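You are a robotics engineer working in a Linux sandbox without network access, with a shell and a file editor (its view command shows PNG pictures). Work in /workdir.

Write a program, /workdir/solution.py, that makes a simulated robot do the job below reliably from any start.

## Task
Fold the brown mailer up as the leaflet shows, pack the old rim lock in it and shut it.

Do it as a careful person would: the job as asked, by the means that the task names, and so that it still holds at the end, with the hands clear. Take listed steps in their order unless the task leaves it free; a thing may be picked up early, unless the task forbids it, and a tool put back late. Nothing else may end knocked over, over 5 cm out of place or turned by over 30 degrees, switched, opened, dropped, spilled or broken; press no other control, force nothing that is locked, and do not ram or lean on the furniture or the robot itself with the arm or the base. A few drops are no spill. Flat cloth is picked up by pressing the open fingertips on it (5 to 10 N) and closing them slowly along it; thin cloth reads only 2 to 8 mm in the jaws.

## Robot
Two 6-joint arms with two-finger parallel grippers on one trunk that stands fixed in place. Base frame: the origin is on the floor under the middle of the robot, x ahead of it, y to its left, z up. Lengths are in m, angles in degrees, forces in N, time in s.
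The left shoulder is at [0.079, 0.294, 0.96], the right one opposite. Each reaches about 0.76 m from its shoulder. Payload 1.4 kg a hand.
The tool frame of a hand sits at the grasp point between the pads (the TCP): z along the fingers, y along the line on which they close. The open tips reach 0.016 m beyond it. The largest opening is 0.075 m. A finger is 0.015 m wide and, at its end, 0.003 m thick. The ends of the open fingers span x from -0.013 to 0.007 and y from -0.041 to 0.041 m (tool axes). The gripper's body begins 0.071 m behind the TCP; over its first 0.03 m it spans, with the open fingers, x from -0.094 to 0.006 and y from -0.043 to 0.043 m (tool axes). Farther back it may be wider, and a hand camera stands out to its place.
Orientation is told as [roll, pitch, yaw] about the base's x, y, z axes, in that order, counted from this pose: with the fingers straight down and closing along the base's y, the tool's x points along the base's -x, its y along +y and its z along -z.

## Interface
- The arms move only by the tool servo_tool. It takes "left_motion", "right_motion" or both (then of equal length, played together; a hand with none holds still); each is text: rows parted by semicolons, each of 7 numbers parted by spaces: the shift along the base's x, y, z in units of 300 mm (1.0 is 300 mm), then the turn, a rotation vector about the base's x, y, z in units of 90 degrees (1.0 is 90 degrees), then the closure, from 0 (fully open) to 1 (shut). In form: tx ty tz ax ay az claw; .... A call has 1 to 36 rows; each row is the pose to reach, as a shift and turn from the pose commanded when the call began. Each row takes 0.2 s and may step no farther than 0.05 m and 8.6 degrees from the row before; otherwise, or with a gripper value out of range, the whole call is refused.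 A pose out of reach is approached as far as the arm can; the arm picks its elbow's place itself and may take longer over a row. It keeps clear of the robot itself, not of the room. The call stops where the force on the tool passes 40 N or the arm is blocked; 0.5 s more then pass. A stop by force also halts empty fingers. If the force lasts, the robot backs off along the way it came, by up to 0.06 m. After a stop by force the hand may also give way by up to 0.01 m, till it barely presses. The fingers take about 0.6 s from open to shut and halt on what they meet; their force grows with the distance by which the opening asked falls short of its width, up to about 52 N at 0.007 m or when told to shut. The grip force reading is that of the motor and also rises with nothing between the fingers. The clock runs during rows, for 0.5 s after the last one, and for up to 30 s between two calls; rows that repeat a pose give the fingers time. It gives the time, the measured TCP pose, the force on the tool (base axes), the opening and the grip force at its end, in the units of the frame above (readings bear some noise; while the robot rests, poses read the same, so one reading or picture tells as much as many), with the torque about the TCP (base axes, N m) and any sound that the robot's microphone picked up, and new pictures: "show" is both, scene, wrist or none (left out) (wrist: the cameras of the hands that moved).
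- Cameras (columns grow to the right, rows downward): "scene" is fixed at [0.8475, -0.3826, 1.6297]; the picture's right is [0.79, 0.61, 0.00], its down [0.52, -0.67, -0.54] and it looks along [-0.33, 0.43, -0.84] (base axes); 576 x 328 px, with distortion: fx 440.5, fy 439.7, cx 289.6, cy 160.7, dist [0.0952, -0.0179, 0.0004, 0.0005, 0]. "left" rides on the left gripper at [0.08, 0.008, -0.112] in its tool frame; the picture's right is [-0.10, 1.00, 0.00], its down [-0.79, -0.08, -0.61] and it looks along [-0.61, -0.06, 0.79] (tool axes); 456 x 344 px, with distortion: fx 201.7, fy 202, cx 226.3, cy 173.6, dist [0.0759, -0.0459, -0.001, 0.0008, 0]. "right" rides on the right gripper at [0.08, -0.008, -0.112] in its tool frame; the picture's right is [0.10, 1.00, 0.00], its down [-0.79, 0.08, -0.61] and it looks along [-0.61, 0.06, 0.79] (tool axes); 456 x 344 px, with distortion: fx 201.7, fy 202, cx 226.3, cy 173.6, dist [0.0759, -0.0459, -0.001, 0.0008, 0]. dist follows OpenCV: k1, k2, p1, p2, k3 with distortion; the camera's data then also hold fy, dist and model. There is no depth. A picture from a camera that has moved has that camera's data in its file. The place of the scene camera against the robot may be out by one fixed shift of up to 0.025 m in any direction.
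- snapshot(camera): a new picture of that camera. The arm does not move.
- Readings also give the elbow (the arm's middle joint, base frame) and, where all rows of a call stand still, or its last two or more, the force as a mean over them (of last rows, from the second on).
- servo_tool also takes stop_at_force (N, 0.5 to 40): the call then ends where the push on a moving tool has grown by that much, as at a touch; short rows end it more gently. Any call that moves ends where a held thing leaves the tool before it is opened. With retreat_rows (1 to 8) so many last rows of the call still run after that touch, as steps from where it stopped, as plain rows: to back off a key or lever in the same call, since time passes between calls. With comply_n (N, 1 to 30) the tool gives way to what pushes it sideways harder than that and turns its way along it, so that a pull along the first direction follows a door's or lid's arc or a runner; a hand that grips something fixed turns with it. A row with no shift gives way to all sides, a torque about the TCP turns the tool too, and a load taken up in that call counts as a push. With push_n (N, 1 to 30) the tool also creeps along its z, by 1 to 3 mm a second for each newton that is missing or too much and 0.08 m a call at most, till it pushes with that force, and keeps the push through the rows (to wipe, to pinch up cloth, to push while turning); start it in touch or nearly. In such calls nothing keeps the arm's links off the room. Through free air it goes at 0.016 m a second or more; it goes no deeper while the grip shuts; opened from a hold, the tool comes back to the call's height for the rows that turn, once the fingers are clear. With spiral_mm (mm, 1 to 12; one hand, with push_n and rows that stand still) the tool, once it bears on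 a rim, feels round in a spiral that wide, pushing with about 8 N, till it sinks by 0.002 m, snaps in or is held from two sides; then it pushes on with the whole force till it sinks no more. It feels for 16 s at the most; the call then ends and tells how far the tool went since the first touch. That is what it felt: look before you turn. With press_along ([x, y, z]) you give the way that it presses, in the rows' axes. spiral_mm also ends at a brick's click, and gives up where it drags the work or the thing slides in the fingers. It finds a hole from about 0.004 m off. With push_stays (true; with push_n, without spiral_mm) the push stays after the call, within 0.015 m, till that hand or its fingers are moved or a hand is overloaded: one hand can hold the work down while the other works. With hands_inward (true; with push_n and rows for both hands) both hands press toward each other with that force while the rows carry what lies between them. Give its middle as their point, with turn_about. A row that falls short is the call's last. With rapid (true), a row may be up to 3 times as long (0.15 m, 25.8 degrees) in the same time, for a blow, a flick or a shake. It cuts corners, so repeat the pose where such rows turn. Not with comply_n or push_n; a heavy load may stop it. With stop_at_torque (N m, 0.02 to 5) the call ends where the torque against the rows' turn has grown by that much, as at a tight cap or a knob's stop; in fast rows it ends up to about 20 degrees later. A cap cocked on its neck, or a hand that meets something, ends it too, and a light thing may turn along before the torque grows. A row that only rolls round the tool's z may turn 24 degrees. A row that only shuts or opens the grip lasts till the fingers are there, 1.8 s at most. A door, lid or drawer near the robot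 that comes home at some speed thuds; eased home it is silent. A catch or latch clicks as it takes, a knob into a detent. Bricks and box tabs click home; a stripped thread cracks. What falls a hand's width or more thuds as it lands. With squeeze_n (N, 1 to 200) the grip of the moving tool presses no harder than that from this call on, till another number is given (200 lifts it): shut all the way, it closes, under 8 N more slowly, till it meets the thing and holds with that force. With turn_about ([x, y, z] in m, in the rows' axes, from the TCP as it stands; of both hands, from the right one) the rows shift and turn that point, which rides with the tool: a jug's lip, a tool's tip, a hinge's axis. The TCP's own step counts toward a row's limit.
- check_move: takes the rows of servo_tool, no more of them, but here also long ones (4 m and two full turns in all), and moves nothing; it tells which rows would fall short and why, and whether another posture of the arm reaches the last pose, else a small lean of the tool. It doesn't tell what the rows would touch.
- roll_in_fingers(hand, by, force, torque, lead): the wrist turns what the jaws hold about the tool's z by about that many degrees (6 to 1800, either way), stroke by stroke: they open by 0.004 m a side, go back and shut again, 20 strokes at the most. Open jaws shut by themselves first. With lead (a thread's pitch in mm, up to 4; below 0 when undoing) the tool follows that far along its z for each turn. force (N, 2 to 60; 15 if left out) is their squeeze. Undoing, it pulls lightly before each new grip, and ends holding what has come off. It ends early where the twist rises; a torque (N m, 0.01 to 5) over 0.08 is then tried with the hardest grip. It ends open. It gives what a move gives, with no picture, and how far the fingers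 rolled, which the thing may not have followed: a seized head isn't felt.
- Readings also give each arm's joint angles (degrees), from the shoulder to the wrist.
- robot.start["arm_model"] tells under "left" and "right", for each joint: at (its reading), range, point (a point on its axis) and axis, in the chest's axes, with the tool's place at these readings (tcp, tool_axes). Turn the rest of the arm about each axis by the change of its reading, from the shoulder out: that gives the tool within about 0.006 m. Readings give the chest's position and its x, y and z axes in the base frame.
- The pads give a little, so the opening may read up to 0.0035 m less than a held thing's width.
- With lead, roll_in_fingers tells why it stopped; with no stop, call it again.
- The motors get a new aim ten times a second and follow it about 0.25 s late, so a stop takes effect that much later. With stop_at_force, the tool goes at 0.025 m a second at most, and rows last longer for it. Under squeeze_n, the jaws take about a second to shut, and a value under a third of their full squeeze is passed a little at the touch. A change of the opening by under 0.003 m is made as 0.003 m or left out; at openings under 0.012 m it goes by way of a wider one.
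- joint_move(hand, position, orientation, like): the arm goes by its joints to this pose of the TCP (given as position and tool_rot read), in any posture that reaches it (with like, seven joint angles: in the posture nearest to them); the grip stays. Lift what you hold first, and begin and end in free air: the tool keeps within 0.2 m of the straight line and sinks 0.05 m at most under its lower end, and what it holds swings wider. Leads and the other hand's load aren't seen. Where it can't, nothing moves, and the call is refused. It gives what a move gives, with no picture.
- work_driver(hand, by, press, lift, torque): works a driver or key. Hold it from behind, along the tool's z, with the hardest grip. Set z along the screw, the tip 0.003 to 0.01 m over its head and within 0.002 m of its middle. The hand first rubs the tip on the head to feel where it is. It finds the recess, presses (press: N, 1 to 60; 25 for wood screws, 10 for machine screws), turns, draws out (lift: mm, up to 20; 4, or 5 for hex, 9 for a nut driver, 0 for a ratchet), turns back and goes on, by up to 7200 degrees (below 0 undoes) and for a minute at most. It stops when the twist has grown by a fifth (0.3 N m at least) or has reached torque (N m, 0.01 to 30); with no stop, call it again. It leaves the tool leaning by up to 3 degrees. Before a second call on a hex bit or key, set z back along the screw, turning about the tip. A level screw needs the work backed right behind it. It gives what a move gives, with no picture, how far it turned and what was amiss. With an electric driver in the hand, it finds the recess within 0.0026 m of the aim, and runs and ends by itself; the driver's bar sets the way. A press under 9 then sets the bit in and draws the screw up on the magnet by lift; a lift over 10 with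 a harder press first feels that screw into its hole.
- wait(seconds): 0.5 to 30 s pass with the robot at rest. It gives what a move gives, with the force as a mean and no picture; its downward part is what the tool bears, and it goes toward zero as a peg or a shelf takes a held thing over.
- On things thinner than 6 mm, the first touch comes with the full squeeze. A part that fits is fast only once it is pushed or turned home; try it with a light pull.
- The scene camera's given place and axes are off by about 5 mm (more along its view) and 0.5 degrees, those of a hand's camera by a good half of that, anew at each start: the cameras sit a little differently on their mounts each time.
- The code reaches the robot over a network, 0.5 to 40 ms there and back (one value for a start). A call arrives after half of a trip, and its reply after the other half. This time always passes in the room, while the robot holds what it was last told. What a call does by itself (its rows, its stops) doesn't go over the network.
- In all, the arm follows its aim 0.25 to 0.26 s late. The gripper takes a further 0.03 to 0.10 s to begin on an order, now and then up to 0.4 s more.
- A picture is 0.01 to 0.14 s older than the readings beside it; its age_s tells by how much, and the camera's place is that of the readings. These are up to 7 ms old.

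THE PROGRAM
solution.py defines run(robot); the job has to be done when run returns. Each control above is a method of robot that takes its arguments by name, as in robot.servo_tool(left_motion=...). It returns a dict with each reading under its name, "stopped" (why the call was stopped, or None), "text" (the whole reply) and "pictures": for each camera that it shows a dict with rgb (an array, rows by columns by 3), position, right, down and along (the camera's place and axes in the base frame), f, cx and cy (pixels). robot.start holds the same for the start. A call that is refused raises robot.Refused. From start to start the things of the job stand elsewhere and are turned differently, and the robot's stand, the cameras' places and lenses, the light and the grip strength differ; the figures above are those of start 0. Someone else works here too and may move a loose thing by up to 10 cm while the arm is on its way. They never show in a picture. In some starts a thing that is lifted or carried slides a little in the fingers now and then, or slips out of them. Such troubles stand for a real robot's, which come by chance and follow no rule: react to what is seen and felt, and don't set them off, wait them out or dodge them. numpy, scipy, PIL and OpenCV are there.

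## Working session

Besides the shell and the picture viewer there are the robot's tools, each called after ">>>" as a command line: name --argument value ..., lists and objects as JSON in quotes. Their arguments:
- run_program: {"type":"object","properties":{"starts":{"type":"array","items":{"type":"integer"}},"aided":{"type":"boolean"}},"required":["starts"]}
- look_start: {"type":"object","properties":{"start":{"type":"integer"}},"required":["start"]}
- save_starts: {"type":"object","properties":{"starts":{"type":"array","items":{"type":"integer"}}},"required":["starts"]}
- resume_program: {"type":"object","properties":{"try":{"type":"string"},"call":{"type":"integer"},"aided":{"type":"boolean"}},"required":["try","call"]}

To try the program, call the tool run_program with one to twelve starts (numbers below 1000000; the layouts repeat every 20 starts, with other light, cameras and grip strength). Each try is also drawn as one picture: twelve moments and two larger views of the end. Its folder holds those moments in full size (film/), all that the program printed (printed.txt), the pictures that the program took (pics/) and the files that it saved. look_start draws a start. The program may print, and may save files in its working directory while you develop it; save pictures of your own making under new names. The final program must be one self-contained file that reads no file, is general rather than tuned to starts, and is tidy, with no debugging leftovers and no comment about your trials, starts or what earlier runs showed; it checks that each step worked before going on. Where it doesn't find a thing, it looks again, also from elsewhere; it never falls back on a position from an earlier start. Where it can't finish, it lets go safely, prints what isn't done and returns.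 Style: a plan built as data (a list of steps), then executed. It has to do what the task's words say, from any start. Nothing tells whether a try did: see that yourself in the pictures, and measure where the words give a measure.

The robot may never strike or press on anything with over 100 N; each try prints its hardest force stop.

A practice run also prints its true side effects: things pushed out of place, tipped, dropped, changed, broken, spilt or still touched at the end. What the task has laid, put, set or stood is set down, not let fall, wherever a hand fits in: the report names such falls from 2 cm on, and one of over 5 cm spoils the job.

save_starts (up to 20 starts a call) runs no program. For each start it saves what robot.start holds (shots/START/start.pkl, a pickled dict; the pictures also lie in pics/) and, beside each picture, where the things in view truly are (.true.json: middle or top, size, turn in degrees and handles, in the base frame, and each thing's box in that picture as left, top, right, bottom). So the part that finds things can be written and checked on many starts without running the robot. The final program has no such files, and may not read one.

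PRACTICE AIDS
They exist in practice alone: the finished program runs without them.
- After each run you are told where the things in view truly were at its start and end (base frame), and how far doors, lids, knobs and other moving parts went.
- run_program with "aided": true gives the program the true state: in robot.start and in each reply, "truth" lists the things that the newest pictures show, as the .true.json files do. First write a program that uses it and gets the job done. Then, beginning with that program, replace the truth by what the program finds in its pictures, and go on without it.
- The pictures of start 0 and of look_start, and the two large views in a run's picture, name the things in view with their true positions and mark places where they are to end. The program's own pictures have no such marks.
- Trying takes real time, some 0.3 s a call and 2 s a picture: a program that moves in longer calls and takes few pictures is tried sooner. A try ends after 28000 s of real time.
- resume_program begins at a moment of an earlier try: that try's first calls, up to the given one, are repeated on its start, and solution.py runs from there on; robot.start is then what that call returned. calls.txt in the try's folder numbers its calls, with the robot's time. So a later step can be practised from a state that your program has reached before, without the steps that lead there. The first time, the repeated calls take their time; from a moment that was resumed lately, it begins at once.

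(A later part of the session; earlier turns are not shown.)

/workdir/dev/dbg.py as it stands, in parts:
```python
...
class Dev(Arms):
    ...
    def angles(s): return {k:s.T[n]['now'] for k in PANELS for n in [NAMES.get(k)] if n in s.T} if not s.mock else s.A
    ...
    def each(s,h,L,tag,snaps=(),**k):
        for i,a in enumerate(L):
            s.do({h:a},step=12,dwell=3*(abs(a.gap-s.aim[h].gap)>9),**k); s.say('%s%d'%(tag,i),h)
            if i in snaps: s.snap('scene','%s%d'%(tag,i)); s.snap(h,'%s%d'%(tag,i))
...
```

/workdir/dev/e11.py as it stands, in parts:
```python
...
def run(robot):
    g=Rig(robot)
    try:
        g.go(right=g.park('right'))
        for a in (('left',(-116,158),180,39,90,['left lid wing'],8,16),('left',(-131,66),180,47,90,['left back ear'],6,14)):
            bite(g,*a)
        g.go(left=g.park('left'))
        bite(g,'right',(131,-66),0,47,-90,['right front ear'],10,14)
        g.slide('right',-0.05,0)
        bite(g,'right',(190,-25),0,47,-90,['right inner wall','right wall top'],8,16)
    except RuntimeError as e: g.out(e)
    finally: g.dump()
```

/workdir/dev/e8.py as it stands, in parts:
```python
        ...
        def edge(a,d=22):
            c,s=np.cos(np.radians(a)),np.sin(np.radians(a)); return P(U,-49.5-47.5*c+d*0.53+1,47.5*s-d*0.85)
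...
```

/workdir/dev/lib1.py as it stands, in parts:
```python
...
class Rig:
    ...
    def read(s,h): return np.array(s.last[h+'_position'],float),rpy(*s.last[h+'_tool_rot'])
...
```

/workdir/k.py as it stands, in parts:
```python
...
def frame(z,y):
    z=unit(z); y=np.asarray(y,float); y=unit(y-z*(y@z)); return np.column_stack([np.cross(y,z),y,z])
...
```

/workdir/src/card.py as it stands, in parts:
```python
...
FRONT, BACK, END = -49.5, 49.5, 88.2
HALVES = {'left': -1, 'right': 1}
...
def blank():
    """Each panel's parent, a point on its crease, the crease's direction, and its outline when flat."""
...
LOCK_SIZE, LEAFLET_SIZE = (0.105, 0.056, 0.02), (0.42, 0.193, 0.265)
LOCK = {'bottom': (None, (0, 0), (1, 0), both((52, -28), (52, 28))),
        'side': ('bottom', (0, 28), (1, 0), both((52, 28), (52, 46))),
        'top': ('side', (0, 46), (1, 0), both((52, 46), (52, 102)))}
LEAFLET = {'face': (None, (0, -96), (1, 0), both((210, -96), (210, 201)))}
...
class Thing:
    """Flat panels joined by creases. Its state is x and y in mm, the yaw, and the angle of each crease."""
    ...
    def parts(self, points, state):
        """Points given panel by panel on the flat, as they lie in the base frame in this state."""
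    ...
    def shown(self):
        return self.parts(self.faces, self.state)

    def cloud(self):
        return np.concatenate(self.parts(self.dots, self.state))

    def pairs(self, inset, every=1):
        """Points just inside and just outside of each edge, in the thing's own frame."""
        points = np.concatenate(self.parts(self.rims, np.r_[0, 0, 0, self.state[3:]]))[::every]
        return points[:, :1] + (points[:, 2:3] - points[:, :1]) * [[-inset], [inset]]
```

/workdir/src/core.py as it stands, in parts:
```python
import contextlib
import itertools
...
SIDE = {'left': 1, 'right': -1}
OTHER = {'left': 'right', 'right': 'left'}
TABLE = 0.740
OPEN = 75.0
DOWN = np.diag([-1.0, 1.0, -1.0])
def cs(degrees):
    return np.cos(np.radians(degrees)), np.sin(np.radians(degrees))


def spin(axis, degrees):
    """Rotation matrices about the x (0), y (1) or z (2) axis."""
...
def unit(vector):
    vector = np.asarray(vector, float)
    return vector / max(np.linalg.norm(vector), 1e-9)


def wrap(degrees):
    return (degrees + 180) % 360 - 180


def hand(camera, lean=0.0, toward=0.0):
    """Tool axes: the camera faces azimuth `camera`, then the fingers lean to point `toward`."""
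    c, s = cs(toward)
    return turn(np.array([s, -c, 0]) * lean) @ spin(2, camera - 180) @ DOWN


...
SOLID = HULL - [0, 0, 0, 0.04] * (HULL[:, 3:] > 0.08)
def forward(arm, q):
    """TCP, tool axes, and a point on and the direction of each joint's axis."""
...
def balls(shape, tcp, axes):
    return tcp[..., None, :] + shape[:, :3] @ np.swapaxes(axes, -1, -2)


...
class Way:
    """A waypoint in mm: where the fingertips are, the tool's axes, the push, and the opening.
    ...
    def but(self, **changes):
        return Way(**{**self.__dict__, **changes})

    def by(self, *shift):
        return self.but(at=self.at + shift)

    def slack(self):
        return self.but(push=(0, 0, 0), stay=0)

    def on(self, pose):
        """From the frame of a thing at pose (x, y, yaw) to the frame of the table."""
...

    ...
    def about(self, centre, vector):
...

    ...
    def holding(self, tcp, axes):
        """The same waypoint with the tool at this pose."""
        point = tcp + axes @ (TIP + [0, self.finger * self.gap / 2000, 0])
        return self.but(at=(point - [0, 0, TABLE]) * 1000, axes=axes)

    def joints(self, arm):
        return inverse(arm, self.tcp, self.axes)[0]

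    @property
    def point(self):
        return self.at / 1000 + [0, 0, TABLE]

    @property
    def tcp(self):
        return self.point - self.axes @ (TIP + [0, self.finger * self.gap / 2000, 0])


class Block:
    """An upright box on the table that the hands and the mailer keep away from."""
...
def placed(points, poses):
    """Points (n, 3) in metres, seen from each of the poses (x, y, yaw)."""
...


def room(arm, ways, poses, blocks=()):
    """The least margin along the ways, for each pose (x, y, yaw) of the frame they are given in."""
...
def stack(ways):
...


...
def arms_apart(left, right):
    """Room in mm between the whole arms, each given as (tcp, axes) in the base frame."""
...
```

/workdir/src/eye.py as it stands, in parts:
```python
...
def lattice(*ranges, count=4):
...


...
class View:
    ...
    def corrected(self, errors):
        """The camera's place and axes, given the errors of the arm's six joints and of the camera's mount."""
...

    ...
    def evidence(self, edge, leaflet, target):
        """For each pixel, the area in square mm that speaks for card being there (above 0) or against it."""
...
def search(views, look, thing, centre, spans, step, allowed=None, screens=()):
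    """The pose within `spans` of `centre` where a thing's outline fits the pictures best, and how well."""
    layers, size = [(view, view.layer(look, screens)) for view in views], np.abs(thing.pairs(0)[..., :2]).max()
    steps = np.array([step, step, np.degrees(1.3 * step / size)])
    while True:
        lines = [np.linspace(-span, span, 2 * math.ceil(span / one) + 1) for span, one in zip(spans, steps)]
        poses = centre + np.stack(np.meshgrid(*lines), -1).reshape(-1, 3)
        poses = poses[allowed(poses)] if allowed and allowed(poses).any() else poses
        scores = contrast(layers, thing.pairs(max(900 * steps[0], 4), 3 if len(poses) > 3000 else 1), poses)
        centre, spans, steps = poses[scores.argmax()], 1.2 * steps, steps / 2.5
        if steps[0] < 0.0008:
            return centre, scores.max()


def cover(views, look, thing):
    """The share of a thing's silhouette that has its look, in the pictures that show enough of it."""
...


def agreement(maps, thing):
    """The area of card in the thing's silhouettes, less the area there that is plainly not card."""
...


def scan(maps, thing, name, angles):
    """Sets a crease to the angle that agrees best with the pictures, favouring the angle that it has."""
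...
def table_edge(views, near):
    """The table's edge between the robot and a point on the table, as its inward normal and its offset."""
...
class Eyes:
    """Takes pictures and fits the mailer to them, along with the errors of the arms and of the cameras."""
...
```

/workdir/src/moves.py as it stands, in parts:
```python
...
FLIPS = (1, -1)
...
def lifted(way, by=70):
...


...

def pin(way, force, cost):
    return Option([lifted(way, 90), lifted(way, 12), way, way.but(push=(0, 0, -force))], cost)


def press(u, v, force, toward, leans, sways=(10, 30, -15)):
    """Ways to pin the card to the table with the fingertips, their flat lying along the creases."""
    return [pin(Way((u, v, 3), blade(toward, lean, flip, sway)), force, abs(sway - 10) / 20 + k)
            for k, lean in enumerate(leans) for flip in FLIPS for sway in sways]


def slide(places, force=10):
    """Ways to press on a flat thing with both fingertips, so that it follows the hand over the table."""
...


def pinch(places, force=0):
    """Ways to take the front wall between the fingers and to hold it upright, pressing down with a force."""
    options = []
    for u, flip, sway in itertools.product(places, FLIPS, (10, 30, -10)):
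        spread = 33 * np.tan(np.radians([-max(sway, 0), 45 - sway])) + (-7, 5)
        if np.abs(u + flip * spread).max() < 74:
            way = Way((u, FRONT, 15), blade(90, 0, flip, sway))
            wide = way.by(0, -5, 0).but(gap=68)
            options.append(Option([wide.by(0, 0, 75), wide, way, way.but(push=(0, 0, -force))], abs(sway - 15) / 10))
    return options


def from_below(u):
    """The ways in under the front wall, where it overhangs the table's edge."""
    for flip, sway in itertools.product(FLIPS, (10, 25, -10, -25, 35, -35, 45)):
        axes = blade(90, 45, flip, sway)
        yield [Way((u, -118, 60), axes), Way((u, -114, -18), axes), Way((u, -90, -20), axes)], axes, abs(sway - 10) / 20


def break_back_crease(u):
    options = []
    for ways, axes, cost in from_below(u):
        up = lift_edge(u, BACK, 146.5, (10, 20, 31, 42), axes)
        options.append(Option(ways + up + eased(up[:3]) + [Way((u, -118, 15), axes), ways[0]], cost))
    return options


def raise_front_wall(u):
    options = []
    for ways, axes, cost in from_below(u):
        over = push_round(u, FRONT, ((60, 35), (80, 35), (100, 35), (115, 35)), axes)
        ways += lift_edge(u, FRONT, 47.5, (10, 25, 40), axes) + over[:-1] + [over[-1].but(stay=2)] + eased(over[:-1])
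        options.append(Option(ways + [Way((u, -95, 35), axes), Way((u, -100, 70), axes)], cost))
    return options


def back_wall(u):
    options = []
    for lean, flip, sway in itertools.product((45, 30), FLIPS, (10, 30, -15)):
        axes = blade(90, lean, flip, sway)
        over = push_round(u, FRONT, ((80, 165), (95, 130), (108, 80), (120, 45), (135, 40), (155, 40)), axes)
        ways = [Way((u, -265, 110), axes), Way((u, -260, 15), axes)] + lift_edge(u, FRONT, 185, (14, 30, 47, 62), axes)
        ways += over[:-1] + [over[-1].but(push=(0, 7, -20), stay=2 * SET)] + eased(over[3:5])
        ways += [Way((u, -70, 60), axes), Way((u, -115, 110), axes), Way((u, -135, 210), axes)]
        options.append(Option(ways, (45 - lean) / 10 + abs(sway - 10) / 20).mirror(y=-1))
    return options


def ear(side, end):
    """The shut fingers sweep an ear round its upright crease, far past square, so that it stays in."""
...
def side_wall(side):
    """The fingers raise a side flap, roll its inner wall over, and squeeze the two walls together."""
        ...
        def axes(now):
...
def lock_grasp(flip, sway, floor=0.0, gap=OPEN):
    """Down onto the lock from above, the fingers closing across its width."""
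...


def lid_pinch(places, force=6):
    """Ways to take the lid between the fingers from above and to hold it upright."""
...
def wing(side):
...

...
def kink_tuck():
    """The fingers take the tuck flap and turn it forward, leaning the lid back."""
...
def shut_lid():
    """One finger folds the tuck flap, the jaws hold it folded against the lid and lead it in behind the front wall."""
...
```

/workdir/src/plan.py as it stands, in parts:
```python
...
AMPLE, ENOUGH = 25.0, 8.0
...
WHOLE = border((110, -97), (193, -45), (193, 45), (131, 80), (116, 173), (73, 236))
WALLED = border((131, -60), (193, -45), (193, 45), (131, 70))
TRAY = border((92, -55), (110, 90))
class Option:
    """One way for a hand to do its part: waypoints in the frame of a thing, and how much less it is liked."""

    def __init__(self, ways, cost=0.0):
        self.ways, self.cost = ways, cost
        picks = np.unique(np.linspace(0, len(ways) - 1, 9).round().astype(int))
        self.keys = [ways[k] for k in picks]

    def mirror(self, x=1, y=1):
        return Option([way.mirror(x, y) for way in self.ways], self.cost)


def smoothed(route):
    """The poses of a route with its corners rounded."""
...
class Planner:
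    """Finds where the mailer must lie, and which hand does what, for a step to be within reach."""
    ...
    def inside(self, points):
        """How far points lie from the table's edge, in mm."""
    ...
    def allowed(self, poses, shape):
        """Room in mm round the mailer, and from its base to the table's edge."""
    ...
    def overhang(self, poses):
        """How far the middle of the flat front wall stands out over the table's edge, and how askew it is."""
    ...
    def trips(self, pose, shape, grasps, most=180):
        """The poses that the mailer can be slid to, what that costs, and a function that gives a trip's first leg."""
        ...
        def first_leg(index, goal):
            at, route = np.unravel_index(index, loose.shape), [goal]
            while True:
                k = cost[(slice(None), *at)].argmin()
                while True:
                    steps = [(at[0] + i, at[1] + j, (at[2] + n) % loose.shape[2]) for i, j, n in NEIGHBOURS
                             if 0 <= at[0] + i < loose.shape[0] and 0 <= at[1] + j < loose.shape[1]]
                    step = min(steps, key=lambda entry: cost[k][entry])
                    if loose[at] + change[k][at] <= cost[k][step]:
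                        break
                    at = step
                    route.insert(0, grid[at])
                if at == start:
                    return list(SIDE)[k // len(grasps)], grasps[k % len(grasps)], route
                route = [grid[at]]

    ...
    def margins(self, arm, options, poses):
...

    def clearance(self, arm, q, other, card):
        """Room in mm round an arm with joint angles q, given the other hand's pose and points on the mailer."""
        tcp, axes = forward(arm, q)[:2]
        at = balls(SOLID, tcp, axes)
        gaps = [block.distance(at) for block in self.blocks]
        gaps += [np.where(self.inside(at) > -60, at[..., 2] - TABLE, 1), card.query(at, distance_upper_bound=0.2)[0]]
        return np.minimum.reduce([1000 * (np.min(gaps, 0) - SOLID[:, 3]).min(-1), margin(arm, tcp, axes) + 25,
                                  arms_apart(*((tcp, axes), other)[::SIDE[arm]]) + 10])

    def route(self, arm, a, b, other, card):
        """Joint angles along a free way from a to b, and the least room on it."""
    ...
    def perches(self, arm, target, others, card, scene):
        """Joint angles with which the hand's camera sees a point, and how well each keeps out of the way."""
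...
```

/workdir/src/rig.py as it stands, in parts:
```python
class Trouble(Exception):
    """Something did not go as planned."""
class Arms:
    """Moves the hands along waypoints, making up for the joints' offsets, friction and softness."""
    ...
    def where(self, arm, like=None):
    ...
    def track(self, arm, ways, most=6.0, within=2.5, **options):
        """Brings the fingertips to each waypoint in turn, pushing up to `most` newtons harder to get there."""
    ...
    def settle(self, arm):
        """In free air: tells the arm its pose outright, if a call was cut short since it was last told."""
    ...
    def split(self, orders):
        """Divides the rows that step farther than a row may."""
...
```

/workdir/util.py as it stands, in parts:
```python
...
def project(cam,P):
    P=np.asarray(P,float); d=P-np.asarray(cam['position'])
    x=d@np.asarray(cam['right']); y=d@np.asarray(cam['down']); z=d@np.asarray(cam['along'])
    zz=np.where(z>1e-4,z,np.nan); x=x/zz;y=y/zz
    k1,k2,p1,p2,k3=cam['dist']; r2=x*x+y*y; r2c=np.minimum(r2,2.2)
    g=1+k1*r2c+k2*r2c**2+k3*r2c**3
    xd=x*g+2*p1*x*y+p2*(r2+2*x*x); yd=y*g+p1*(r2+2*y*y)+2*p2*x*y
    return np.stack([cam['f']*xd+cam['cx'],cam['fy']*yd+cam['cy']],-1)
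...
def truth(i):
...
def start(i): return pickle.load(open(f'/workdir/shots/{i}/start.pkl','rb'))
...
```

```bash
cd /workdir && cat > src/job.py <<'E'


# ---------------------------------------------------------------- the job

FRICTION, LOCK_WEIGHT = 0.4, 4.0
OVERHANG = 35.0


class Step:
    """A line of the plan. Steps of one stage may come in any order.

    One hand does one of the `work` options while the other does one of the `hold` options. `leaves` gives the
    angles at which creases should then rest; the step is done once the first of them is seen to reach `least`."""

    def __init__(self, stage, name, play, shape, work, hold=(), least=0, leaves=None, at_edge=False):
        self.stage, self.name, self.play, self.shape, self.work, self.hold = stage, name, play, shape, work, hold
        self.least, self.leaves, self.at_edge = least, leaves or {}, at_edge


class Job:
    def __init__(self, robot):
        self.robot, self.arms = robot, Arms(robot)
        self.eyes = Eyes(self.arms)
        self.mailer, self.lock, self.leaflet = Thing(blank()), Thing(LOCK, side=90, top=90), Thing(LEAFLET, face=63)
        self.edge, self.packed, self.frame, self.sprung = None, False, {}, {}

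    @property
    def planner(self):
        return Planner(self.edge, [Block(self.leaflet.pose, *LEAFLET_SIZE), Block(self.lock.pose, *LOCK_SIZE)][:2 - self.packed])

    def has_done(self, step):
        return self.mailer[next(iter(step.leaves))] >= step.least if step.leaves else self.packed

    # looking

    def survey(self):
        """Finds everything, then looks at the flat blank from several sides to learn how the arms are out of true."""
        views = [self.eyes.view(camera, self.robot.start['pictures'][camera]) for camera in CAMERAS]
        self.mailer.pose = search(views, 'brown', self.mailer, (0.42, 0.1, 0), (0.26, 0.42, 175), 0.025)[0]
        self.eyes.fit(views, self.mailer, self.doubt(30), rough=views)
        if not cover(views, 'brown', self.mailer) > 0.8:
            raise Trouble('the mailer is not in sight')
        self.map_table(views)
        earlier = {arm: [self.arms.aim[arm].joints(arm)] for arm in SIDE}
        for _ in range(4):
            for arm in SIDE:
                self.perch(arm, unlike=earlier[arm])
                earlier[arm].append(self.arms.aim[arm].joints(arm))
            views += self.look(learn=True)
        for view in views:
            view.stand = view.corrected(self.eyes.errors[CAMERAS.index(view.camera)])
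        self.map_table(views[3:])

    def map_table(self, views):
        self.edge = table_edge(views, self.mailer.pose)
        along = np.degrees(np.arctan2(self.edge[1], self.edge[0])) - 90
        self.leaflet.pose = search(views, 'white', self.leaflet, (*self.mailer.pose[:2] + 0.35 * self.edge[:2], along),
                                   (0.35, 0.35, 45), 0.025, lambda poses: self.planner.inside(poses) > 300, [self.mailer])[0]
        self.spot_lock(views, (0.5, 0.05, 0), (0.33, 0.55, 85))

    def spot_lock(self, views, centre, spans):
        def on_table(poses):
            return np.abs(self.planner.inside(poses) - 300) < 290
        before = self.lock.pose
        self.lock.pose = search(views, 'dark', self.lock, centre, spans, 0.012, on_table, [self.leaflet])[0]
        if cover(views, 'dark', self.lock) > 0.55:
            return True
        self.lock.pose = before
        return False

    def find_lock(self):
        """Looks for the lock where it was, then all over the table and from other places."""
        for spot in (None, self.lock.pose[:2], self.mailer.pose[:2], (0.55, -0.15), (0.55, 0.15), (0.45, 0.4)):
            cameras = CAMERAS
            if spot is not None:
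                cameras = 'scene', 'left' if spot[1] > 0 else 'right'
                self.perch(cameras[1], np.array([*spot, TABLE]))
            views = [self.eyes.view(camera) for camera in cameras]
            if self.spot_lock(views, self.lock.pose, (0.12, 0.12, 85)) or self.spot_lock(views, (0.5, 0.05, 0), (0.33, 0.55, 85)):
                return
        raise Trouble('the lock is not in sight')

    def doubt(self, shift=10):
        return np.r_[shift, shift, shift / 2.5, np.where(self.mailer.state[3:] == 0, 0.1, 5)]

    def middle(self):
        return self.mailer.cloud().mean(0)

    def look(self, watch=(), cameras=CAMERAS, learn=False, spans=(0.12, 0.12, 45)):
        """Brings the mailer's pose, and the angles of the creases to watch, up to date."""
        views, mailer = [self.eyes.view(camera) for camera in cameras], self.mailer
        maps = [(view, view.evidence(self.edge, self.leaflet, self.middle())) for view in views]
        usual, tries = mailer.state.copy(), []
        for pose in (mailer.pose, search(views, 'brown', mailer, mailer.pose, spans, 0.02)[0]):
            mailer.state = usual.copy()
            mailer.pose = pose
            self.eyes.fit(views, mailer, self.doubt(), rough=views if learn else ())
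            for name in [*watch] * 2:
                scan(maps, mailer, name, range(0, 30, 3) if name == 'base' else range(-60, 125, 6))
            tries.append((agreement(maps, mailer) - 1500 * len(tries), mailer.state, [view.play for view in views]))
        _, mailer.state, plays = max(tries, key=lambda entry: entry[0])
        for view, play in zip(views, plays):
            view.play = play
        self.eyes.fit(views, mailer, self.doubt(), rough=views if learn else (), learn=learn)
        if cover(views, 'brown', mailer) < 0.6:
            mailer.state = usual
            raise Trouble('the mailer is not where it was')
        return views

    # moving

    def travel(self, arm, end, laden=False):
        """Through free air to a waypoint, round whatever is in the way."""
        other, card = self.arms.aim[OTHER[arm]], self.mailer.cloud()
        if laden:
            card = (card + lattice((-35, 35), (-35, 35), (0, 0), count=2)[::2, None]).reshape(-1, 3)
        planner = Planner(self.edge, self.planner.blocks[:2 - laden])
        path, least = planner.route(arm, self.arms.aim[arm].joints(arm), end.joints(arm), (other.tcp, other.axes), card)
        if least < -12:
            raise Trouble('no free way for the %s hand' % arm)
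        ways = [end.holding(*forward(arm, q)[:2]) for q in path[2:-1:2]]
        self.arms.go({arm: ways + [end]}, step=45, swing=8, laden=laden)

    def perch(self, arm, target=None, avoid=(), unlike=()):
        """Takes a hand out of the way, to where its camera sees the mailer or another target."""
        others, target = stack([self.arms.aim[OTHER[arm]], *avoid]), self.middle() if target is None else target
        scene = np.array(self.robot.start['pictures']['scene']['position'])
        q, score = self.planner.perches(arm, target, others, self.mailer.cloud(), scene)
        if len(unlike):
            score += np.linalg.norm((q[:, None] - unlike) * (1, 1, 1, 1, 1.5, 0.7), axis=-1).min(1) / 2
        else:
            score -= np.abs(q - self.arms.aim[arm].joints(arm)).max(1) / 6
        way = Way((280, 400 * SIDE[arm], 260), DOWN, gap=OPEN)
        self.travel(arm, way.holding(*forward(arm, q[score.argmax()])[:2]) if len(q) else way)
        self.arms.settle(arm)

    def make_way(self, arm, ways):
        """Sends the other hand elsewhere if this one would come near it."""
        other = self.arms.aim[OTHER[arm]]
        if arms_apart(*(stack(ways), (other.tcp, other.axes))[::SIDE[arm]]).min() < 25:
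            self.perch(OTHER[arm], avoid=ways[::max(len(ways) // 5, 1)] + ways[-1:])

    def approach(self, arm, way):
        """Goes to a waypoint near the mailer, and takes the mailer's pose from there as this hand's frame."""
        before = self.mailer.pose
        self.travel(arm, way.on(before))
        self.look()
        self.frame[arm] = self.mailer.pose
        if math.dist(before[:2], self.mailer.pose[:2]) > 0.03 or abs(wrap(before[2] - self.mailer.pose[2])) > 12:
            raise Trouble('the mailer has moved')

    def do(self, paths, **options):
        """Runs through waypoints given in each hand's frame."""
        self.arms.go({arm: [way.on(self.frame[arm]) for way in ([ways] if isinstance(ways, Way) else ways)]
                      for arm, ways in paths.items()}, **options)

    def take(self, arm, option, then=()):
        """Presses on the mailer or pinches a wall of it."""
        above, near, at, firm = option.ways
        self.make_way(arm, [way.on(self.mailer.pose) for way in option.ways] + list(then))
        self.approach(arm, above)
        self.do({arm: near}, step=20)
        if near.gap > at.gap:
            self.do({arm: at}, squeeze_n=40, dwell=4)
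            if not 0.8 < self.arms.width(arm) < 7:
                raise Trouble('the fingers missed the card')
        self.do({arm: [at, firm]}, step=8)
        self.sprung = {name: self.mailer[name] for name in option.keeps}
        self.mailer.bend(option.keeps)

    def release(self, arm, option):
        above, near, at, _ = option.ways
        self.arms.go({arm: self.arms.where(arm)})
        self.do({arm: near}, dwell=2 * (near.gap > at.gap), squeeze_n=200)
        self.do({arm: above})
        self.mailer.bend(self.sprung)
        self.sprung = {}

    def drag(self, arm, way, route, drag):
        """Takes a waypoint along a route of poses, pushing on against the table's friction."""
        ways = [way.on(pose) for pose in smoothed([self.frame[arm], *route])]
        pushes = [way.push + drag * unit(b.at - a.at) for a, b in zip(ways, ways[1:] + ways[-1:])]
        ways = [each.but(push=push) for each, push in zip(ways, pushes[:-1] + pushes[-2:-1])]
        self.arms.go({arm: ways}, step=15 if drag else 25)
        if drag:
            self.arms.track(arm, ways[-1:], most=3, within=4)
        self.frame[arm] = route[-1]

    def carry(self, arm, option, route):
        way = option.ways[-1].by(0, 0, 4 * (not option.ways[-1].push.any() and not self.packed))
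        self.take(arm, option, [way.on(pose) for pose in route])
        self.drag(arm, way, route, FRICTION * (LOCK_WEIGHT * self.packed - way.push[2]))
        self.mailer.pose = route[-1]
        self.release(arm, option)
        self.perch(arm)
        self.look(['base'] * (8 < self.mailer['back'] < 45))

    def let_go(self):
        """Sets down what is carried, opens the hands and draws them clear."""
        self.mailer.bend(self.sprung)
        for arm in SIDE:
            way, width = self.arms.where(arm), self.arms.width(arm)
            self.arms.aim[arm] = way = way.but(gap=self.arms.aim[arm].gap)
            with contextlib.suppress(Trouble):
                if width - way.gap > 40:
                    way = way.but(at=(*way.at[:2], 6))
                    self.arms.go({arm: way}, step=10, stop_at_force=12)
            with contextlib.suppress(Trouble):
                if way.at[2] < 200:
                    way = self.arms.where(arm).but(gap=min(width + 25 * (width > 0.8), OPEN))
                    back = way.by(*way.axes[:, 2] * -30)
                    self.arms.go({arm: way}, dwell=3, squeeze_n=200)
                    self.arms.go({arm: [back, back.by(0, 0, 60)]}, step=15)
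        for arm in SIDE:
            with contextlib.suppress(Trouble):
                if self.edge is not None:
                    self.perch(arm)

    # choosing where to work

    def rank(self, step, poses):
        planner = self.planner
        if not step.leaves:
            card = placed(self.mailer.own_cloud(), poses)
            return Planner(self.edge, planner.blocks[:1]).rank_transfer(step.hold, self.lock.pose, step.work, poses, card)
        ranks = planner.rank(step.work, step.hold, poses)
        if step.at_edge:
            over, askew = planner.overhang(poses)
            ranks[np.abs(over - OVERHANG - 3) + 0.7 * np.abs(askew) > 15] = -999
        return ranks

    def station(self, steps):
        """Slides the mailer till a step of the first stage is within reach. Gives it, its arm and its options."""
        first = [step for step in steps if step.stage == steps[0].stage]
        for carries in range(7):
            rank, step = max(((self.rank(step, self.mailer.pose[None])[0], step) for step in first), key=lambda pair: pair[0][0])
            if rank[1] >= ENOUGH - 2 * carries:
                side, i, j = rank[2:].astype(int)
                return step, list(SIDE)[side], step.work[i], step.hold[j] if step.hold else None
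            self.carry(*self.trip(steps))
        raise Trouble('no place to work within reach')

    def trip(self, steps):
        """The first leg of a trip to where the first of the steps, and many of the next, are within reach."""
        planner, step, flat = self.planner, steps[0], self.mailer['front'] < 45
        poses, cost, first_leg = planner.trips(self.mailer.pose, step.shape, SLIDES if flat else PINCHES, 90 if flat else 180)
        goals = poses.copy()
        if step.at_edge:
            over, askew = planner.overhang(poses)
            goals[:, 2] -= askew
            goals[:, :2] += np.outer(planner.overhang(goals)[0] - OVERHANG, self.edge[:2]) / 1000
            cost[(np.abs(over - OVERHANG + 10) > 22) | (np.abs(askew) > 8)] = np.inf
        some = np.flatnonzero(np.isfinite(cost))
        ranks = self.rank(step, goals[some])
        score = 2 * ranks[:, 0] - cost[some] + 2 * np.minimum(planner.allowed(goals[some], step.shape), 0)
        going = ranks[:, 1] > ENOUGH
        if not (ranks[:, 1] > -5).any():
            raise Trouble('no place to work within reach')
        for before, later in zip(steps, steps[1:7]):
            if later.stage > before.stage:
                going &= reached if before is not step else True
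                reached = going.copy()
            elif before is step:
                reached = going.copy()
            within = going.copy()
            if going.any():
                within[going] = self.rank(later, goals[some[going]])[:, 1] > ENOUGH + 5
            score, reached = score + 12 * within, reached & within
        return first_leg(some[score.argmax()], goals[some[score.argmax()]])

    # the steps

    def stroke(self, arm, ways, hold):
        """Runs through the waypoints while the holding hand, if it only presses, leans against their push."""
        firm = hold.ways[-1]
        share = np.array([0.6, 0.6, 0]) * (hold.ways[1].gap == firm.gap)
        self.do({arm: ways, OTHER[arm]: [firm.but(push=firm.push - share * way.push) for way in ways]}, step=15)

    def fold(self, step, arm, work, hold):
        self.take(OTHER[arm], hold)
        self.approach(arm, work.ways[0])
        self.do({arm: work.ways[1]}, step=20)
        self.stroke(arm, work.ways[2:], hold)
        self.finish(step, arm, hold)

    def finish(self, step, arm, hold=None, watch=True):
        """Takes the hands away, and sees how the creases have come to rest."""
        self.mailer.bend({name: angle for name, angle in step.leaves.items() if name not in self.sprung})
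        self.perch(arm)
        if hold:
            self.release(OTHER[arm], hold)
            self.perch(OTHER[arm])
        self.mailer.bend(step.leaves)
        self.look(step.leaves if watch else ())

    def roll(self, step, arm, work, hold):
        """Tips the mailer to get under a side flap, rolls the wall over, and presses it home."""
        other, firm, side = OTHER[arm], hold.ways[-1], np.sign(work.ways[0].at[0])
        tipped = [firm.slack().about((-END * side, 0, 0), (0, -angle * side, 0)) for angle in (13, 2)]
        self.take(other, hold)
        self.approach(arm, work.ways[0])
        self.do({other: tipped[0]})
        self.do({arm: work.ways[1:3]}, step=20)
        self.do({other: [tipped[1], firm]}, step=8)
        self.stroke(arm, work.ways[3:-1], hold)
        clicks, astride = self.arms.clicks, work.ways[-1].by(0, 0, 4)
        low = astride.by(0, 0, -18).but(push=(0, 0, -10))
        self.do({arm: astride}, dwell=5, squeeze_n=200)
        wall = self.arms.where(arm).at[:2]
        self.do({arm: astride.but(push=(0, 0, -8))}, dwell=3, squeeze_n=6)
        self.do({arm: low}, step=3, dwell=3)
        self.do({arm: [low.but(gap=14), astride.but(gap=30)]}, dwell=3)
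        top = astride.on(self.frame[arm]).but(at=(*wall - 3 * unit(wall - 1000 * self.frame[arm][:2]), 51))
        self.arms.go({arm: [top.but(gap=30).by(0, 0, 18), top.by(0, 0, 15)]}, dwell=3, squeeze_n=200)
        self.arms.go({arm: [top, top.but(push=(0, 0, -10))]}, step=5, dwell=3)
        self.arms.go({arm: [top, top.by(0, 0, 50)]})
        self.finish(step, arm, hold, watch=self.arms.clicks == clicks)

    def pack(self, step, arm, put, grasp):
        """Lifts the lock by its sides and sets it down on the floor of the tray."""
        self.reach_lock(arm, grasp.ways)
        self.do({arm: grasp.ways}, step=20)
        self.do({arm: grasp.ways[-1].but(gap=0)}, dwell=4, squeeze_n=200)
        if abs(self.arms.width(arm) - 1000 * LOCK_SIZE[1]) > 6:
            raise Trouble('the fingers missed the lock')
        above, *down = [way.but(gap=0, push=(0, 0, LOCK_WEIGHT)) for way in put.ways]
        self.do({arm: grasp.ways[0].but(gap=0, push=above.push)}, step=20, laden=True)
        self.travel(arm, above.on(self.mailer.pose), laden=True)
        self.look()
        self.frame[arm] = self.mailer.pose
        self.arms.track(arm, [above.on(self.mailer.pose)], most=3, laden=True)
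        self.do({arm: down + [down[-1].slack()]}, step=10, laden=True)
        if self.arms.where(arm).at[2] > 22 or self.arms.width(arm) < 45:
            raise Trouble('the lock did not go down into the tray')
        self.do({arm: put.ways[-1]}, dwell=3)
        self.do({arm: put.ways[0]}, step=20)
        self.lock.pose = self.mailer.pose
        self.check_lock()
        self.perch(arm)
        self.look()

    def check_lock(self):
        self.find_lock()
        u, v, _ = spin(2, -self.mailer.pose[2]) @ (self.lock.state[:3] - self.mailer.state[:3])
        self.packed = abs(u) < 45 and abs(v) < 30

    def reach_lock(self, arm, ways):
        """Goes to the first waypoint over the lock, and takes the lock's pose from there as this hand's frame."""
        before = self.lock.pose
        self.make_way(arm, [way.on(pose) for way in ways for pose in (before, self.mailer.pose)])
        self.travel(arm, lifted(ways[0], 30).on(before))
        if not self.spot_lock([self.eyes.view(arm)], before, (0.03, 0.03, 20)):
            raise Trouble('the lock has moved')
        self.frame[arm] = self.lock.pose

    def fetch_lock(self, grasps):
        """Drags the lock nearer with a fingertip, if no hand can take it where it lies."""
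        planner, pose = Planner(self.edge, self.planner.blocks[:1]), self.lock.pose
        goals = pose + np.array([(far * c, far * s, 0) for far in (0, 0.05, 0.08, 0.11, 0.14) for c, s in zip(*cs(np.arange(0, 360, 20)))])
        reach = np.max([planner.margins(arm, grasps, goals) for arm in SIDE], (0, 1))
        if reach[0] < ENOUGH:
            spots = np.insert(np.linspace(pose, goals, 5)[1:, :, :2], 2, TABLE, -1)
            free = np.minimum(1000 * cKDTree(self.mailer.cloud()).query(spots)[0] - 75, planner.inside(spots) - 70).min(0)
            goal = goals[np.argmax(np.minimum(reach, 35) + np.minimum(free, 0) - 100 * np.linalg.norm(goals - pose, axis=1))]
            arm, option = max(itertools.product(SIDE, NUDGES), key=lambda pair: min(
                room(pair[0], pair[1].ways, [pose, goal], planner.blocks).min(), AMPLE) - pair[1].cost)
            self.reach_lock(arm, option.ways)
            self.do({arm: option.ways}, step=10)
            self.drag(arm, option.ways[-1], [goal], FRICTION * (LOCK_WEIGHT - option.ways[-1].push[2]))
            self.lock.pose = goal
            self.release(arm, option)
            self.perch(arm)
            self.find_lock()

    def kink(self, step, arm, work, _):
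        self.make_way(arm, [way.on(self.mailer.pose) for way in work.ways])
        self.approach(arm, work.ways[0])
        self.do({arm: work.ways[1]}, step=15)
        self.do({arm: work.ways[2]}, dwell=4, squeeze_n=200)
        if not 0.8 < self.arms.width(arm) < 7:
            raise Trouble('the fingers missed the tuck flap')
        self.do({arm: work.ways[3:-2]}, step=10)
        self.do({arm: work.ways[-2]}, dwell=3)
        self.do({arm: work.ways[-1]}, step=15)
        self.finish(step, arm)

    def shut(self, step, arm, work, _):
        self.make_way(arm, [way.on(self.mailer.pose) for way in work.ways])
        self.approach(arm, work.ways[0])
        for way in work.ways[1:5]:
            self.do({arm: way}, step=12)
        if not self.arms.track(arm, [way.on(self.frame[arm]) for way in work.ways[5:11]], step=12):
            raise Trouble('the lid did not follow')
        for way in work.ways[11:]:
            self.do({arm: way}, step=12, dwell=2)
        self.finish(step, arm)

    # the plan

    def work_off(self, plan):
        """Does the first step that is not done, again and again, till none is left or one keeps failing."""
        tries = collections.Counter()
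        while steps := [step for step in plan if not self.has_done(step)]:
            tries[steps[0].stage, len(steps)] += 1
            if tries[steps[0].stage, len(steps)] > 4:
                return
            try:
                self.attempt(steps, tries[steps[0].stage, len(steps)] > 1)
            except Trouble as trouble:
                print(f'{steps[0].name}: {trouble}')
                self.let_go()

    def attempt(self, steps, again):
        if again:
            self.look([name for step in steps if step.stage == steps[0].stage for name in step.leaves], spans=(0.2, 0.2, 80))
        if not steps[0].leaves:
            self.check_lock()
            if not self.packed:
                self.fetch_lock(steps[0].hold)
        if not self.has_done(steps[0]):
            step, arm, work, hold = self.station(steps)
            step.play(self, step, arm, work, hold)


def front_grips(side, force):
    return pinch((-25 * side, -44 * side, -58 * side), force)


SLIDES, PINCHES = slide([(0, 0, 3), (50, 0, 3), (-50, 0, 3)]), pinch((25, -25, 45, -45))
NUDGES = [pin(Way((0, 0, 20), hand(toward + camera, lean, toward)), 10, lean / 20)
          for toward in range(0, 360, 30) for camera in (90, 180, 270) for lean in (20, 40)]
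SWAYS = list(itertools.product((15, 5, 25, 35, 45), FLIPS))

PLAN = [
    Step(1, 'break the back crease', Job.fold, WHOLE, break_back_crease((40, -40)), press((30, -30), 64, 8, 270, (20, 0, 40)),
         7, {'back': 15, 'base': 0}, at_edge=True),
    Step(2, 'raise the front wall', Job.fold, WHOLE, raise_front_wall((40, -40)), press((30, -30), 16, 20, 270, (20, 0, 40)),
         45, {'front': 64, 'base': 8}, at_edge=True),
    Step(3, 'raise the back wall', Job.fold, WHOLE, back_wall((30, -30)), press((30, -30), -18, 18, 90, (35,)),
         65, {'back': 89, 'base': 0, 'lid': -21, 'left back ear': -42, 'right back ear': -42}),
    *(Step(4, f'fold the {half} {end} ear in', Job.fold, WALLED, ear(side, v), front_grips(side, 6),
           60, {f'{half} {end} ear': 90})
      for end, v in (('back', BACK), ('front', FRONT)) for half, side in HALVES.items()),
    *(Step(5, f'roll the {half} side wall over', Job.roll, WALLED, side_wall(side), front_grips(side, 10),
           72, {f'{half} outer': 90, f'{half} top': 91, f'{half} inner': 88, 'front': 90})
      for half, side in HALVES.items()),
    Step(6, 'pack the lock', Job.pack, TRAY, [lock_grasp(flip, sway, 3, 64) for sway, flip in SWAYS],
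         [lock_grasp(flip, sway) for sway, flip in SWAYS]),
    *(Step(7, f'fold the {half} wing in', Job.fold, TRAY, wing(side), lid_pinch((-25 * side, -45 * side)),
           72, {f'{half} wing': 91, 'lid': -9})
      for half, side in HALVES.items()),
    Step(8, 'fold the tuck flap', Job.kink, TRAY, kink_tuck(), (), 40, {'tuck': 61, 'lid': -9}),
    Step(9, 'shut the lid', Job.shut, TRAY, shut_lid(), (), 83, {'lid': 91, 'tuck': 88}),
]


def run(robot):
    job = Job(robot)
    try:
        job.survey()
        job.work_off(PLAN)
    except Trouble as trouble:
        print(trouble)
        job.let_go()
    undone = [step.name for step in PLAN if not job.has_done(step)]
    print('Not done: ' + ', '.join(undone) if undone else 'The lock is packed and the mailer is shut.')
E
python - <<'E'
s=open('/workdir/src/core.py').read()
s=s.replace("import contextlib","import collections\nimport contextlib")
open('/workdir/src/core.py','w').write(s)
s=open('/workdir/src/card.py').read()
s=s.replace('''    @property
    def pose(self):''','''    def bend(self, angles):
        for name, angle in angles.items():
            self[name] = angle

    @property
    def pose(self):''',1)
s=s.replace('''    def pairs(self''','''    def own_cloud(self):
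        return np.concatenate(self.parts(self.dots, np.r_[0, 0, 0, self.state[3:]]))

    def pairs(self''')
open('/workdir/src/card.py','w').write(s)
s=open('/workdir/src/plan.py').read()
s=s.replace('''and how much less it is liked."""

    def __init__(self, ways, cost=0.0):
        self.ways, self.cost = ways, cost''','''and how much less it is liked.

    A hand that holds the mailer `keeps` some creases at these angles."""

    def __init__(self, ways, cost=0.0, **keeps):
        self.ways, self.cost, self.keeps = ways, cost, keeps''')
s=s.replace("return list(SIDE)[k // len(grasps)], grasps[k % len(grasps)], route","return list(SIDE)[k // len(grasps)], grasps[k % len(grasps)], route[1:] or route")
s=s.replace('''    def clearance(self''','''    def rank_transfer(self, takes, source, puts, poses, card):
        """Like `rank`, for one hand that takes a thing at `source` and puts it down, held alike, in the mailer."""
        best = np.full((len(poses), 5), -999.0)
        for (side, arm), (j, take) in itertools.product(enumerate(SIDE), enumerate(takes)):
            reach = min(room(arm, take.ways, source, self.blocks)[0], AMPLE)
            if reach > -5:
                at = balls(SOLID, *stack([way.on(source) for way in take.ways[::2]])).reshape(-1, 3)
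                gaps = np.array([np.linalg.norm(card - centre, axis=-1).min(-1) for centre in at]).T
                clear = np.minimum(1000 * (gaps - np.tile(np.maximum(SOLID[:, 3], 0.055), 2)).min(-1), reach)
                for i in (j, j ^ 1):
                    least = np.minimum(room(arm, puts[i].ways, poses, self.blocks), clear)
                    rows = np.column_stack([least - take.cost, least, np.tile([side, i, j], (len(poses), 1))])
                    best = np.where(rows[:, :1] > best[:, :1], rows, best)
        return best

    def clearance(self''')
open('/workdir/src/plan.py','w').write(s)
s=open('/workdir/src/moves.py').read()
s=s.replace('''def pin(way, force, cost):
    return Option([lifted(way, 90), lifted(way, 12), way, way.but(push=(0, 0, -force))], cost)''','''def pin(way, force, cost, **keeps):
    return Option([lifted(way, 90), lifted(way, 12), way, way.but(push=(0, 0, -force))], cost, **keeps)''')
s=s.replace("def press(u, v,","def press(places, v,").replace("force, abs(sway - 10) / 20 + k)\n            for k, lean in enumerate(leans) for flip","force, abs(sway - 10) / 20 + k, base=0)\n            for u in places for k, lean in enumerate(leans) for flip")
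s=s.replace("way, way.but(push=(0, 0, -force))], abs(sway - 15) / 10))\n    return options\n\n\ndef from_below","way, way.but(push=(0, 0, -force))], abs(sway - 15) / 10, front=90))\n    return options\n\n\ndef from_below")
s=s.replace("way, way.but(push=(0, 0, -force))], abs(sway - 15) / 10))\n    return options\n\n\ndef wing","way, way.but(push=(0, 0, -force))], abs(sway - 15) / 10, lid=0))\n    return options\n\n\ndef wing")
s=s.replace("def from_below(u):","def from_below(places):").replace("    for flip, sway in itertools.product(FLIPS, (10, 25, -10, -25, 35, -35, 45)):","    for u, flip, sway in itertools.product(places, FLIPS, (10, 25, -10, -25, 35, -35, 45)):").replace("yield [Way((u, -118, 60)","yield u, [Way((u, -118, 60)")
s=s.replace("def break_back_crease(u)","def break_back_crease(places)").replace("def raise_front_wall(u)","def raise_front_wall(places)").replace("for ways, axes, cost in from_below(u)","for u, ways, axes, cost in from_below(places)")
s=s.replace("def back_wall(u):\n    options = []\n    for lean, flip, sway in itertools.product((45, 30)","def back_wall(places):\n    options = []\n    for u, lean, flip, sway in itertools.product(places, (45, 30)")
open('/workdir/src/moves.py','w').write(s)
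E
cat > lib.py <<'E'
import util,time,pickle,sys
from util import truth,start,save,grid
for f in ('core','rig','card','eye','plan','moves','job'): exec(compile(open('/workdir/src/%s.py'%f).read(),'/workdir/src/%s.py'%f,'exec'))
class R:
    def __init__(s,st): s.start=st
def draw(view,things=(),edge=None,cols=((0,255,0),(0,255,255),(255,0,255))):
    im=view.picture['rgb'].copy(); im[view.hidden>0]=im[view.hidden>0]*[.6,.6,.6]+[0,0,50]
    for t,c in zip(things,cols):
        for f in t.shown():
            p=view.project(f)
            if np.isfinite(p).all(): cv2.polylines(im,[(16*p.clip(-9999,9999)).astype(np.int32)],True,c,1,cv2.LINE_AA,4)
    if edge is not None:
        P=np.array([[*(edge[:2]*edge[2]+t*np.array([-edge[1],edge[0]])),TABLE] for t in np.arange(-.8,.8,.02)])
        for p in view.project(P):
            if np.isfinite(p).all() and abs(p).max()<999: cv2.circle(im,tuple(p.round().astype(int).tolist()),1,(255,0,0),-1)
    return im
E
cat > kin.py <<'E'
# kinematic mock of the whole job over layouts
from lib import *
from scipy.spatial.transform import Rotation as Rot
R0=np.diag([-1.,1.,-1.])
class Mock:
    class Refused(Exception): pass
    def __init__(s,i): s.start=start(i); s.cur=dict(s.start); s.calls=0; s.hold=0.002
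    def servo_tool(s,**k):
        r=dict(s.cur); r['stopped']=None; r['text']=''; s.calls+=1
        for h in('left','right'):
            if h+'_motion' in k:
                A=np.array([[float(x) for x in row.split()] for row in k[h+'_motion'].split(';')]); assert len(A)<=36
                D=np.vstack([np.zeros(7),A]); assert np.linalg.norm(np.diff(D[:,:3],axis=0),axis=1).max()*.3<=.05
                Q=Rot.from_rotvec(D[:,3:6]*np.pi/2); assert np.degrees((Q[1:]*Q[:-1].inv()).magnitude()).max()<=8.6
                r[h+'_position']=np.array(r[h+'_position'])+A[-1,:3]*.3; r[h+'_tool_rot']=(Q[-1]*Rot.from_euler('xyz',r[h+'_tool_rot'],degrees=True)).as_euler('xyz',degrees=True); r[h+'_width']=max(.075*(1-A[-1,6]),s.hold); n=len(A)
        r['time']+=n*.2+.5; s.cur=r; return r
LAY=pickle.load(open('layouts.pkl','rb'))
LOCKS={0:(.684,-.074,-79),1:(.599,.351,-3),2:(.532,.282,160),3:(.588,-.172,35),4:(.548,-.125,168),5:(.527,-.156,-155),6:(.625,-.109,-138),7:(.539,-.122,-48),8:(.545,.376,-109),9:(.599,.306,164),10:(.535,-.128,63),11:(.64,-.132,96),12:(.513,-.032,-102),13:(.537,-.188,-57),14:(.609,-.003,-24),15:(.59,.274,-154),16:(.563,.015,61),17:(.524,.013,-128),18:(.569,-.189,-48),19:(.607,-.176,1)}
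class K(Job):
    def survey(s):
        m=truth(s.i)['brown mailer']; s.mailer.pose=(*m['centre'][:2],m['yaw']); s.edge,s.leaflet.pose=LAY[s.i]; s.lock.pose=LOCKS[s.i]; s.o=[]; s.looks=0; s.warn=[]
        for arm in SIDE: s.perch(arm)
        go=s.arms.go
        def go2(paths,**k):
            for h,w in paths.items():
                w=[w] if isinstance(w,Way) else w; m=room(h,[a.slack() for a in w],(0,0,0))[0]; o=s.arms.aim[OTHER[h]]
                c=arms_apart(*(stack(w),(o.tcp,o.axes))[::SIDE[h]]).min()
                if m<-2: s.o.append('!m%.0f'%m)
                if c<-8: s.o.append('!c%.0f'%c)
            go(paths,**k)
        s.arms.go=go2; s.arms.track=lambda arm,ways,most=0,within=0,**k:(go2({arm:ways},**k),True)[1]
    def look(s,*a,**k): s.looks+=1; return []
    def find_lock(s): pass
    def spot_lock(s,*a): return True
    def carry(s,arm,o,route):
        s.o.append('[%s%d %.0f %.0f %.0f]'%(arm[0],len(route),*(route[-1]*[100,100,1])[:2],wrap(route[-1][2]))); Job.carry(s,arm,o,route)
    def station(s,steps):
        r=Job.station(s,steps); s.o.append('%d%s%.0f'%(r[0].stage,r[1][0],s.rank(r[0],s.mailer.pose[None])[0,1])); s.robot.hold=.056 if not r[0].leaves else .002; return r
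    def fetch_lock(s,g):
        p=s.lock.pose; Job.fetch_lock(s,g); s.robot.hold=.002
        if np.any(p!=s.lock.pose): s.o.append('fetch%.0f'%(1000*math.dist(p,s.lock.pose)))
    def pack(s,*a): Job.pack(s,*a); s.robot.hold=.002
    def let_go(s): s.o.append('LETGO'); raise KeyError
for st in PLAN:
    if st.play is Job.pack: st.play=K.pack
rt=Planner.route
def rt2(s,*a):
    r=rt(s,*a)
    if r[1]<5: J.o.append('!r%.0f'%r[1])
    return r
Planner.route=rt2
if __name__=='__main__':
  for i in map(int,sys.argv[1:]):
    t=time.time(); J=K(Mock(i)); J.i=i; J.eyes.view=lambda *a:None; J.survey()
    try: J.work_off(PLAN)
    except KeyError: pass
    print(i,' '.join(J.o),'| t%.0f cpu%.0f calls%d looks%d'%(J.robot.cur['time'],time.time()-t,J.robot.calls,J.looks),flush=True)
E
OMP_NUM_THREADS=1 python -m cProfile -o /tmp/prof kin.py 3; python -c "
import pstats;pstats.Stats('/tmp/prof').sort_stats('cumtime').print_stats(22)" | cut -c1-150 | tail -24
```

```text
    386/1    0.004    0.000    3.082    3.082 {built-in method builtins.exec}
        1    0.000    0.000    3.082    3.082 kin.py:1(<module>)
        1    0.000    0.000    2.281    2.281 /workdir/src/job.py:400(work_off)
        1    0.000    0.000    2.281    2.281 /workdir/src/job.py:413(attempt)
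        1    0.000    0.000    2.281    2.281 kin.py:37(station)
        1    0.000    0.000    2.281    2.281 /workdir/src/job.py:232(station)
        1    0.001    0.001    1.663    1.663 /workdir/src/job.py:243(trip)
       18    0.004    0.000    1.171    0.065 /workdir/src/plan.py:127(margins)
      538    0.025    0.000    1.169    0.002 /workdir/src/core.py:231(room)
        1    0.018    0.018    1.099    1.099 /workdir/src/plan.py:84(trips)
        4    0.000    0.000    0.793    0.198 /workdir/src/job.py:221(rank)
        4    0.081    0.020    0.793    0.198 /workdir/src/plan.py:134(rank)
      568    0.059    0.000    0.728    0.001 /workdir/src/core.py:139(margin)
    471/1    0.003    0.000    0.709    0.709 <frozen importlib._bootstrap>:1349(_find_and_load)
    470/1    0.002    0.000    0.709    0.709 <frozen importlib._bootstrap>:1304(_find_and_load_unlocked)
    450/1    0.001    0.000    0.709    0.709 <frozen importlib._bootstrap>:911(_load_unlocked)
    365/1    0.001    0.000    0.708    0.708 <frozen importlib._bootstrap_external>:1017(exec_module)
   1108/3    0.002    0.000    0.708    0.236 <frozen importlib._bootstrap>:480(_call_with_frames_removed)
        1    0.001    0.001    0.708    0.708 /workdir/lib.py:1(<module>)
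   453/45    0.001    0.000    0.452    0.010 {built-in method builtins.__import__}
     1422    0.170    0.000    0.414    0.000 /workdir/src/core.py:85(forward)
    17435    0.412    0.000    0.412    0.000 {method 'reduce' of 'numpy.ufunc' objects}

Traceback (most recent call last):
  File "kin.py", line 55, in <module>
    try: J.work_off(PLAN)
         ~~~~~~~~~~^^^^^^
  File "/workdir/src/job.py", line 408, in work_off
    self.attempt(steps, tries[steps[0].stage, len(steps)] > 1)
    ~~~~~~~~~~~~^^^^^^^^^^^^^^^^^^^^^^^^^^^^^^^^^^^^^^^^^^^^^^
  File "/workdir/src/job.py", line 421, in attempt
    step, arm, work, hold = self.station(steps)
                            ~~~~~~~~~~~~^^^^^^^
  File "kin.py", line 38, in station
    r=Job.station(s,steps); s.o.append('%d%s%.0f'%(r[0].stage,r[1][0],s.rank(r[0],s.mailer.pose[None])[0,1])); s.robot.hold=.056 if not r[0].leaves else .002; return r
  File "/workdir/src/job.py", line 240, in station
    self.carry(*self.trip(steps))
    ~~~~~~~~~~^^^^^^^^^^^^^^^^^^^
  File "kin.py", line 36, in carry
    s.o.append('[%s%d %.0f %.0f %.0f]'%(arm[0],len(route),*(route[-1]*[100,100,1])[:2],wrap(route[-1][2]))); Job.carry(s,arm,o,route)
                                                                                                             ~~~~~~~~~^^^^^^^^^^^^^^^
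  File "/workdir/src/job.py", line 196, in carry
    self.look(['base'] * (8 < self.mailer['back'] < 45))
              ~~~~~~~~~^~~~~~~~~~~~~~~~~~~~~~~~~~~~~~~~
TypeError: can't multiply sequence by non-int of type 'numpy.bool'
```

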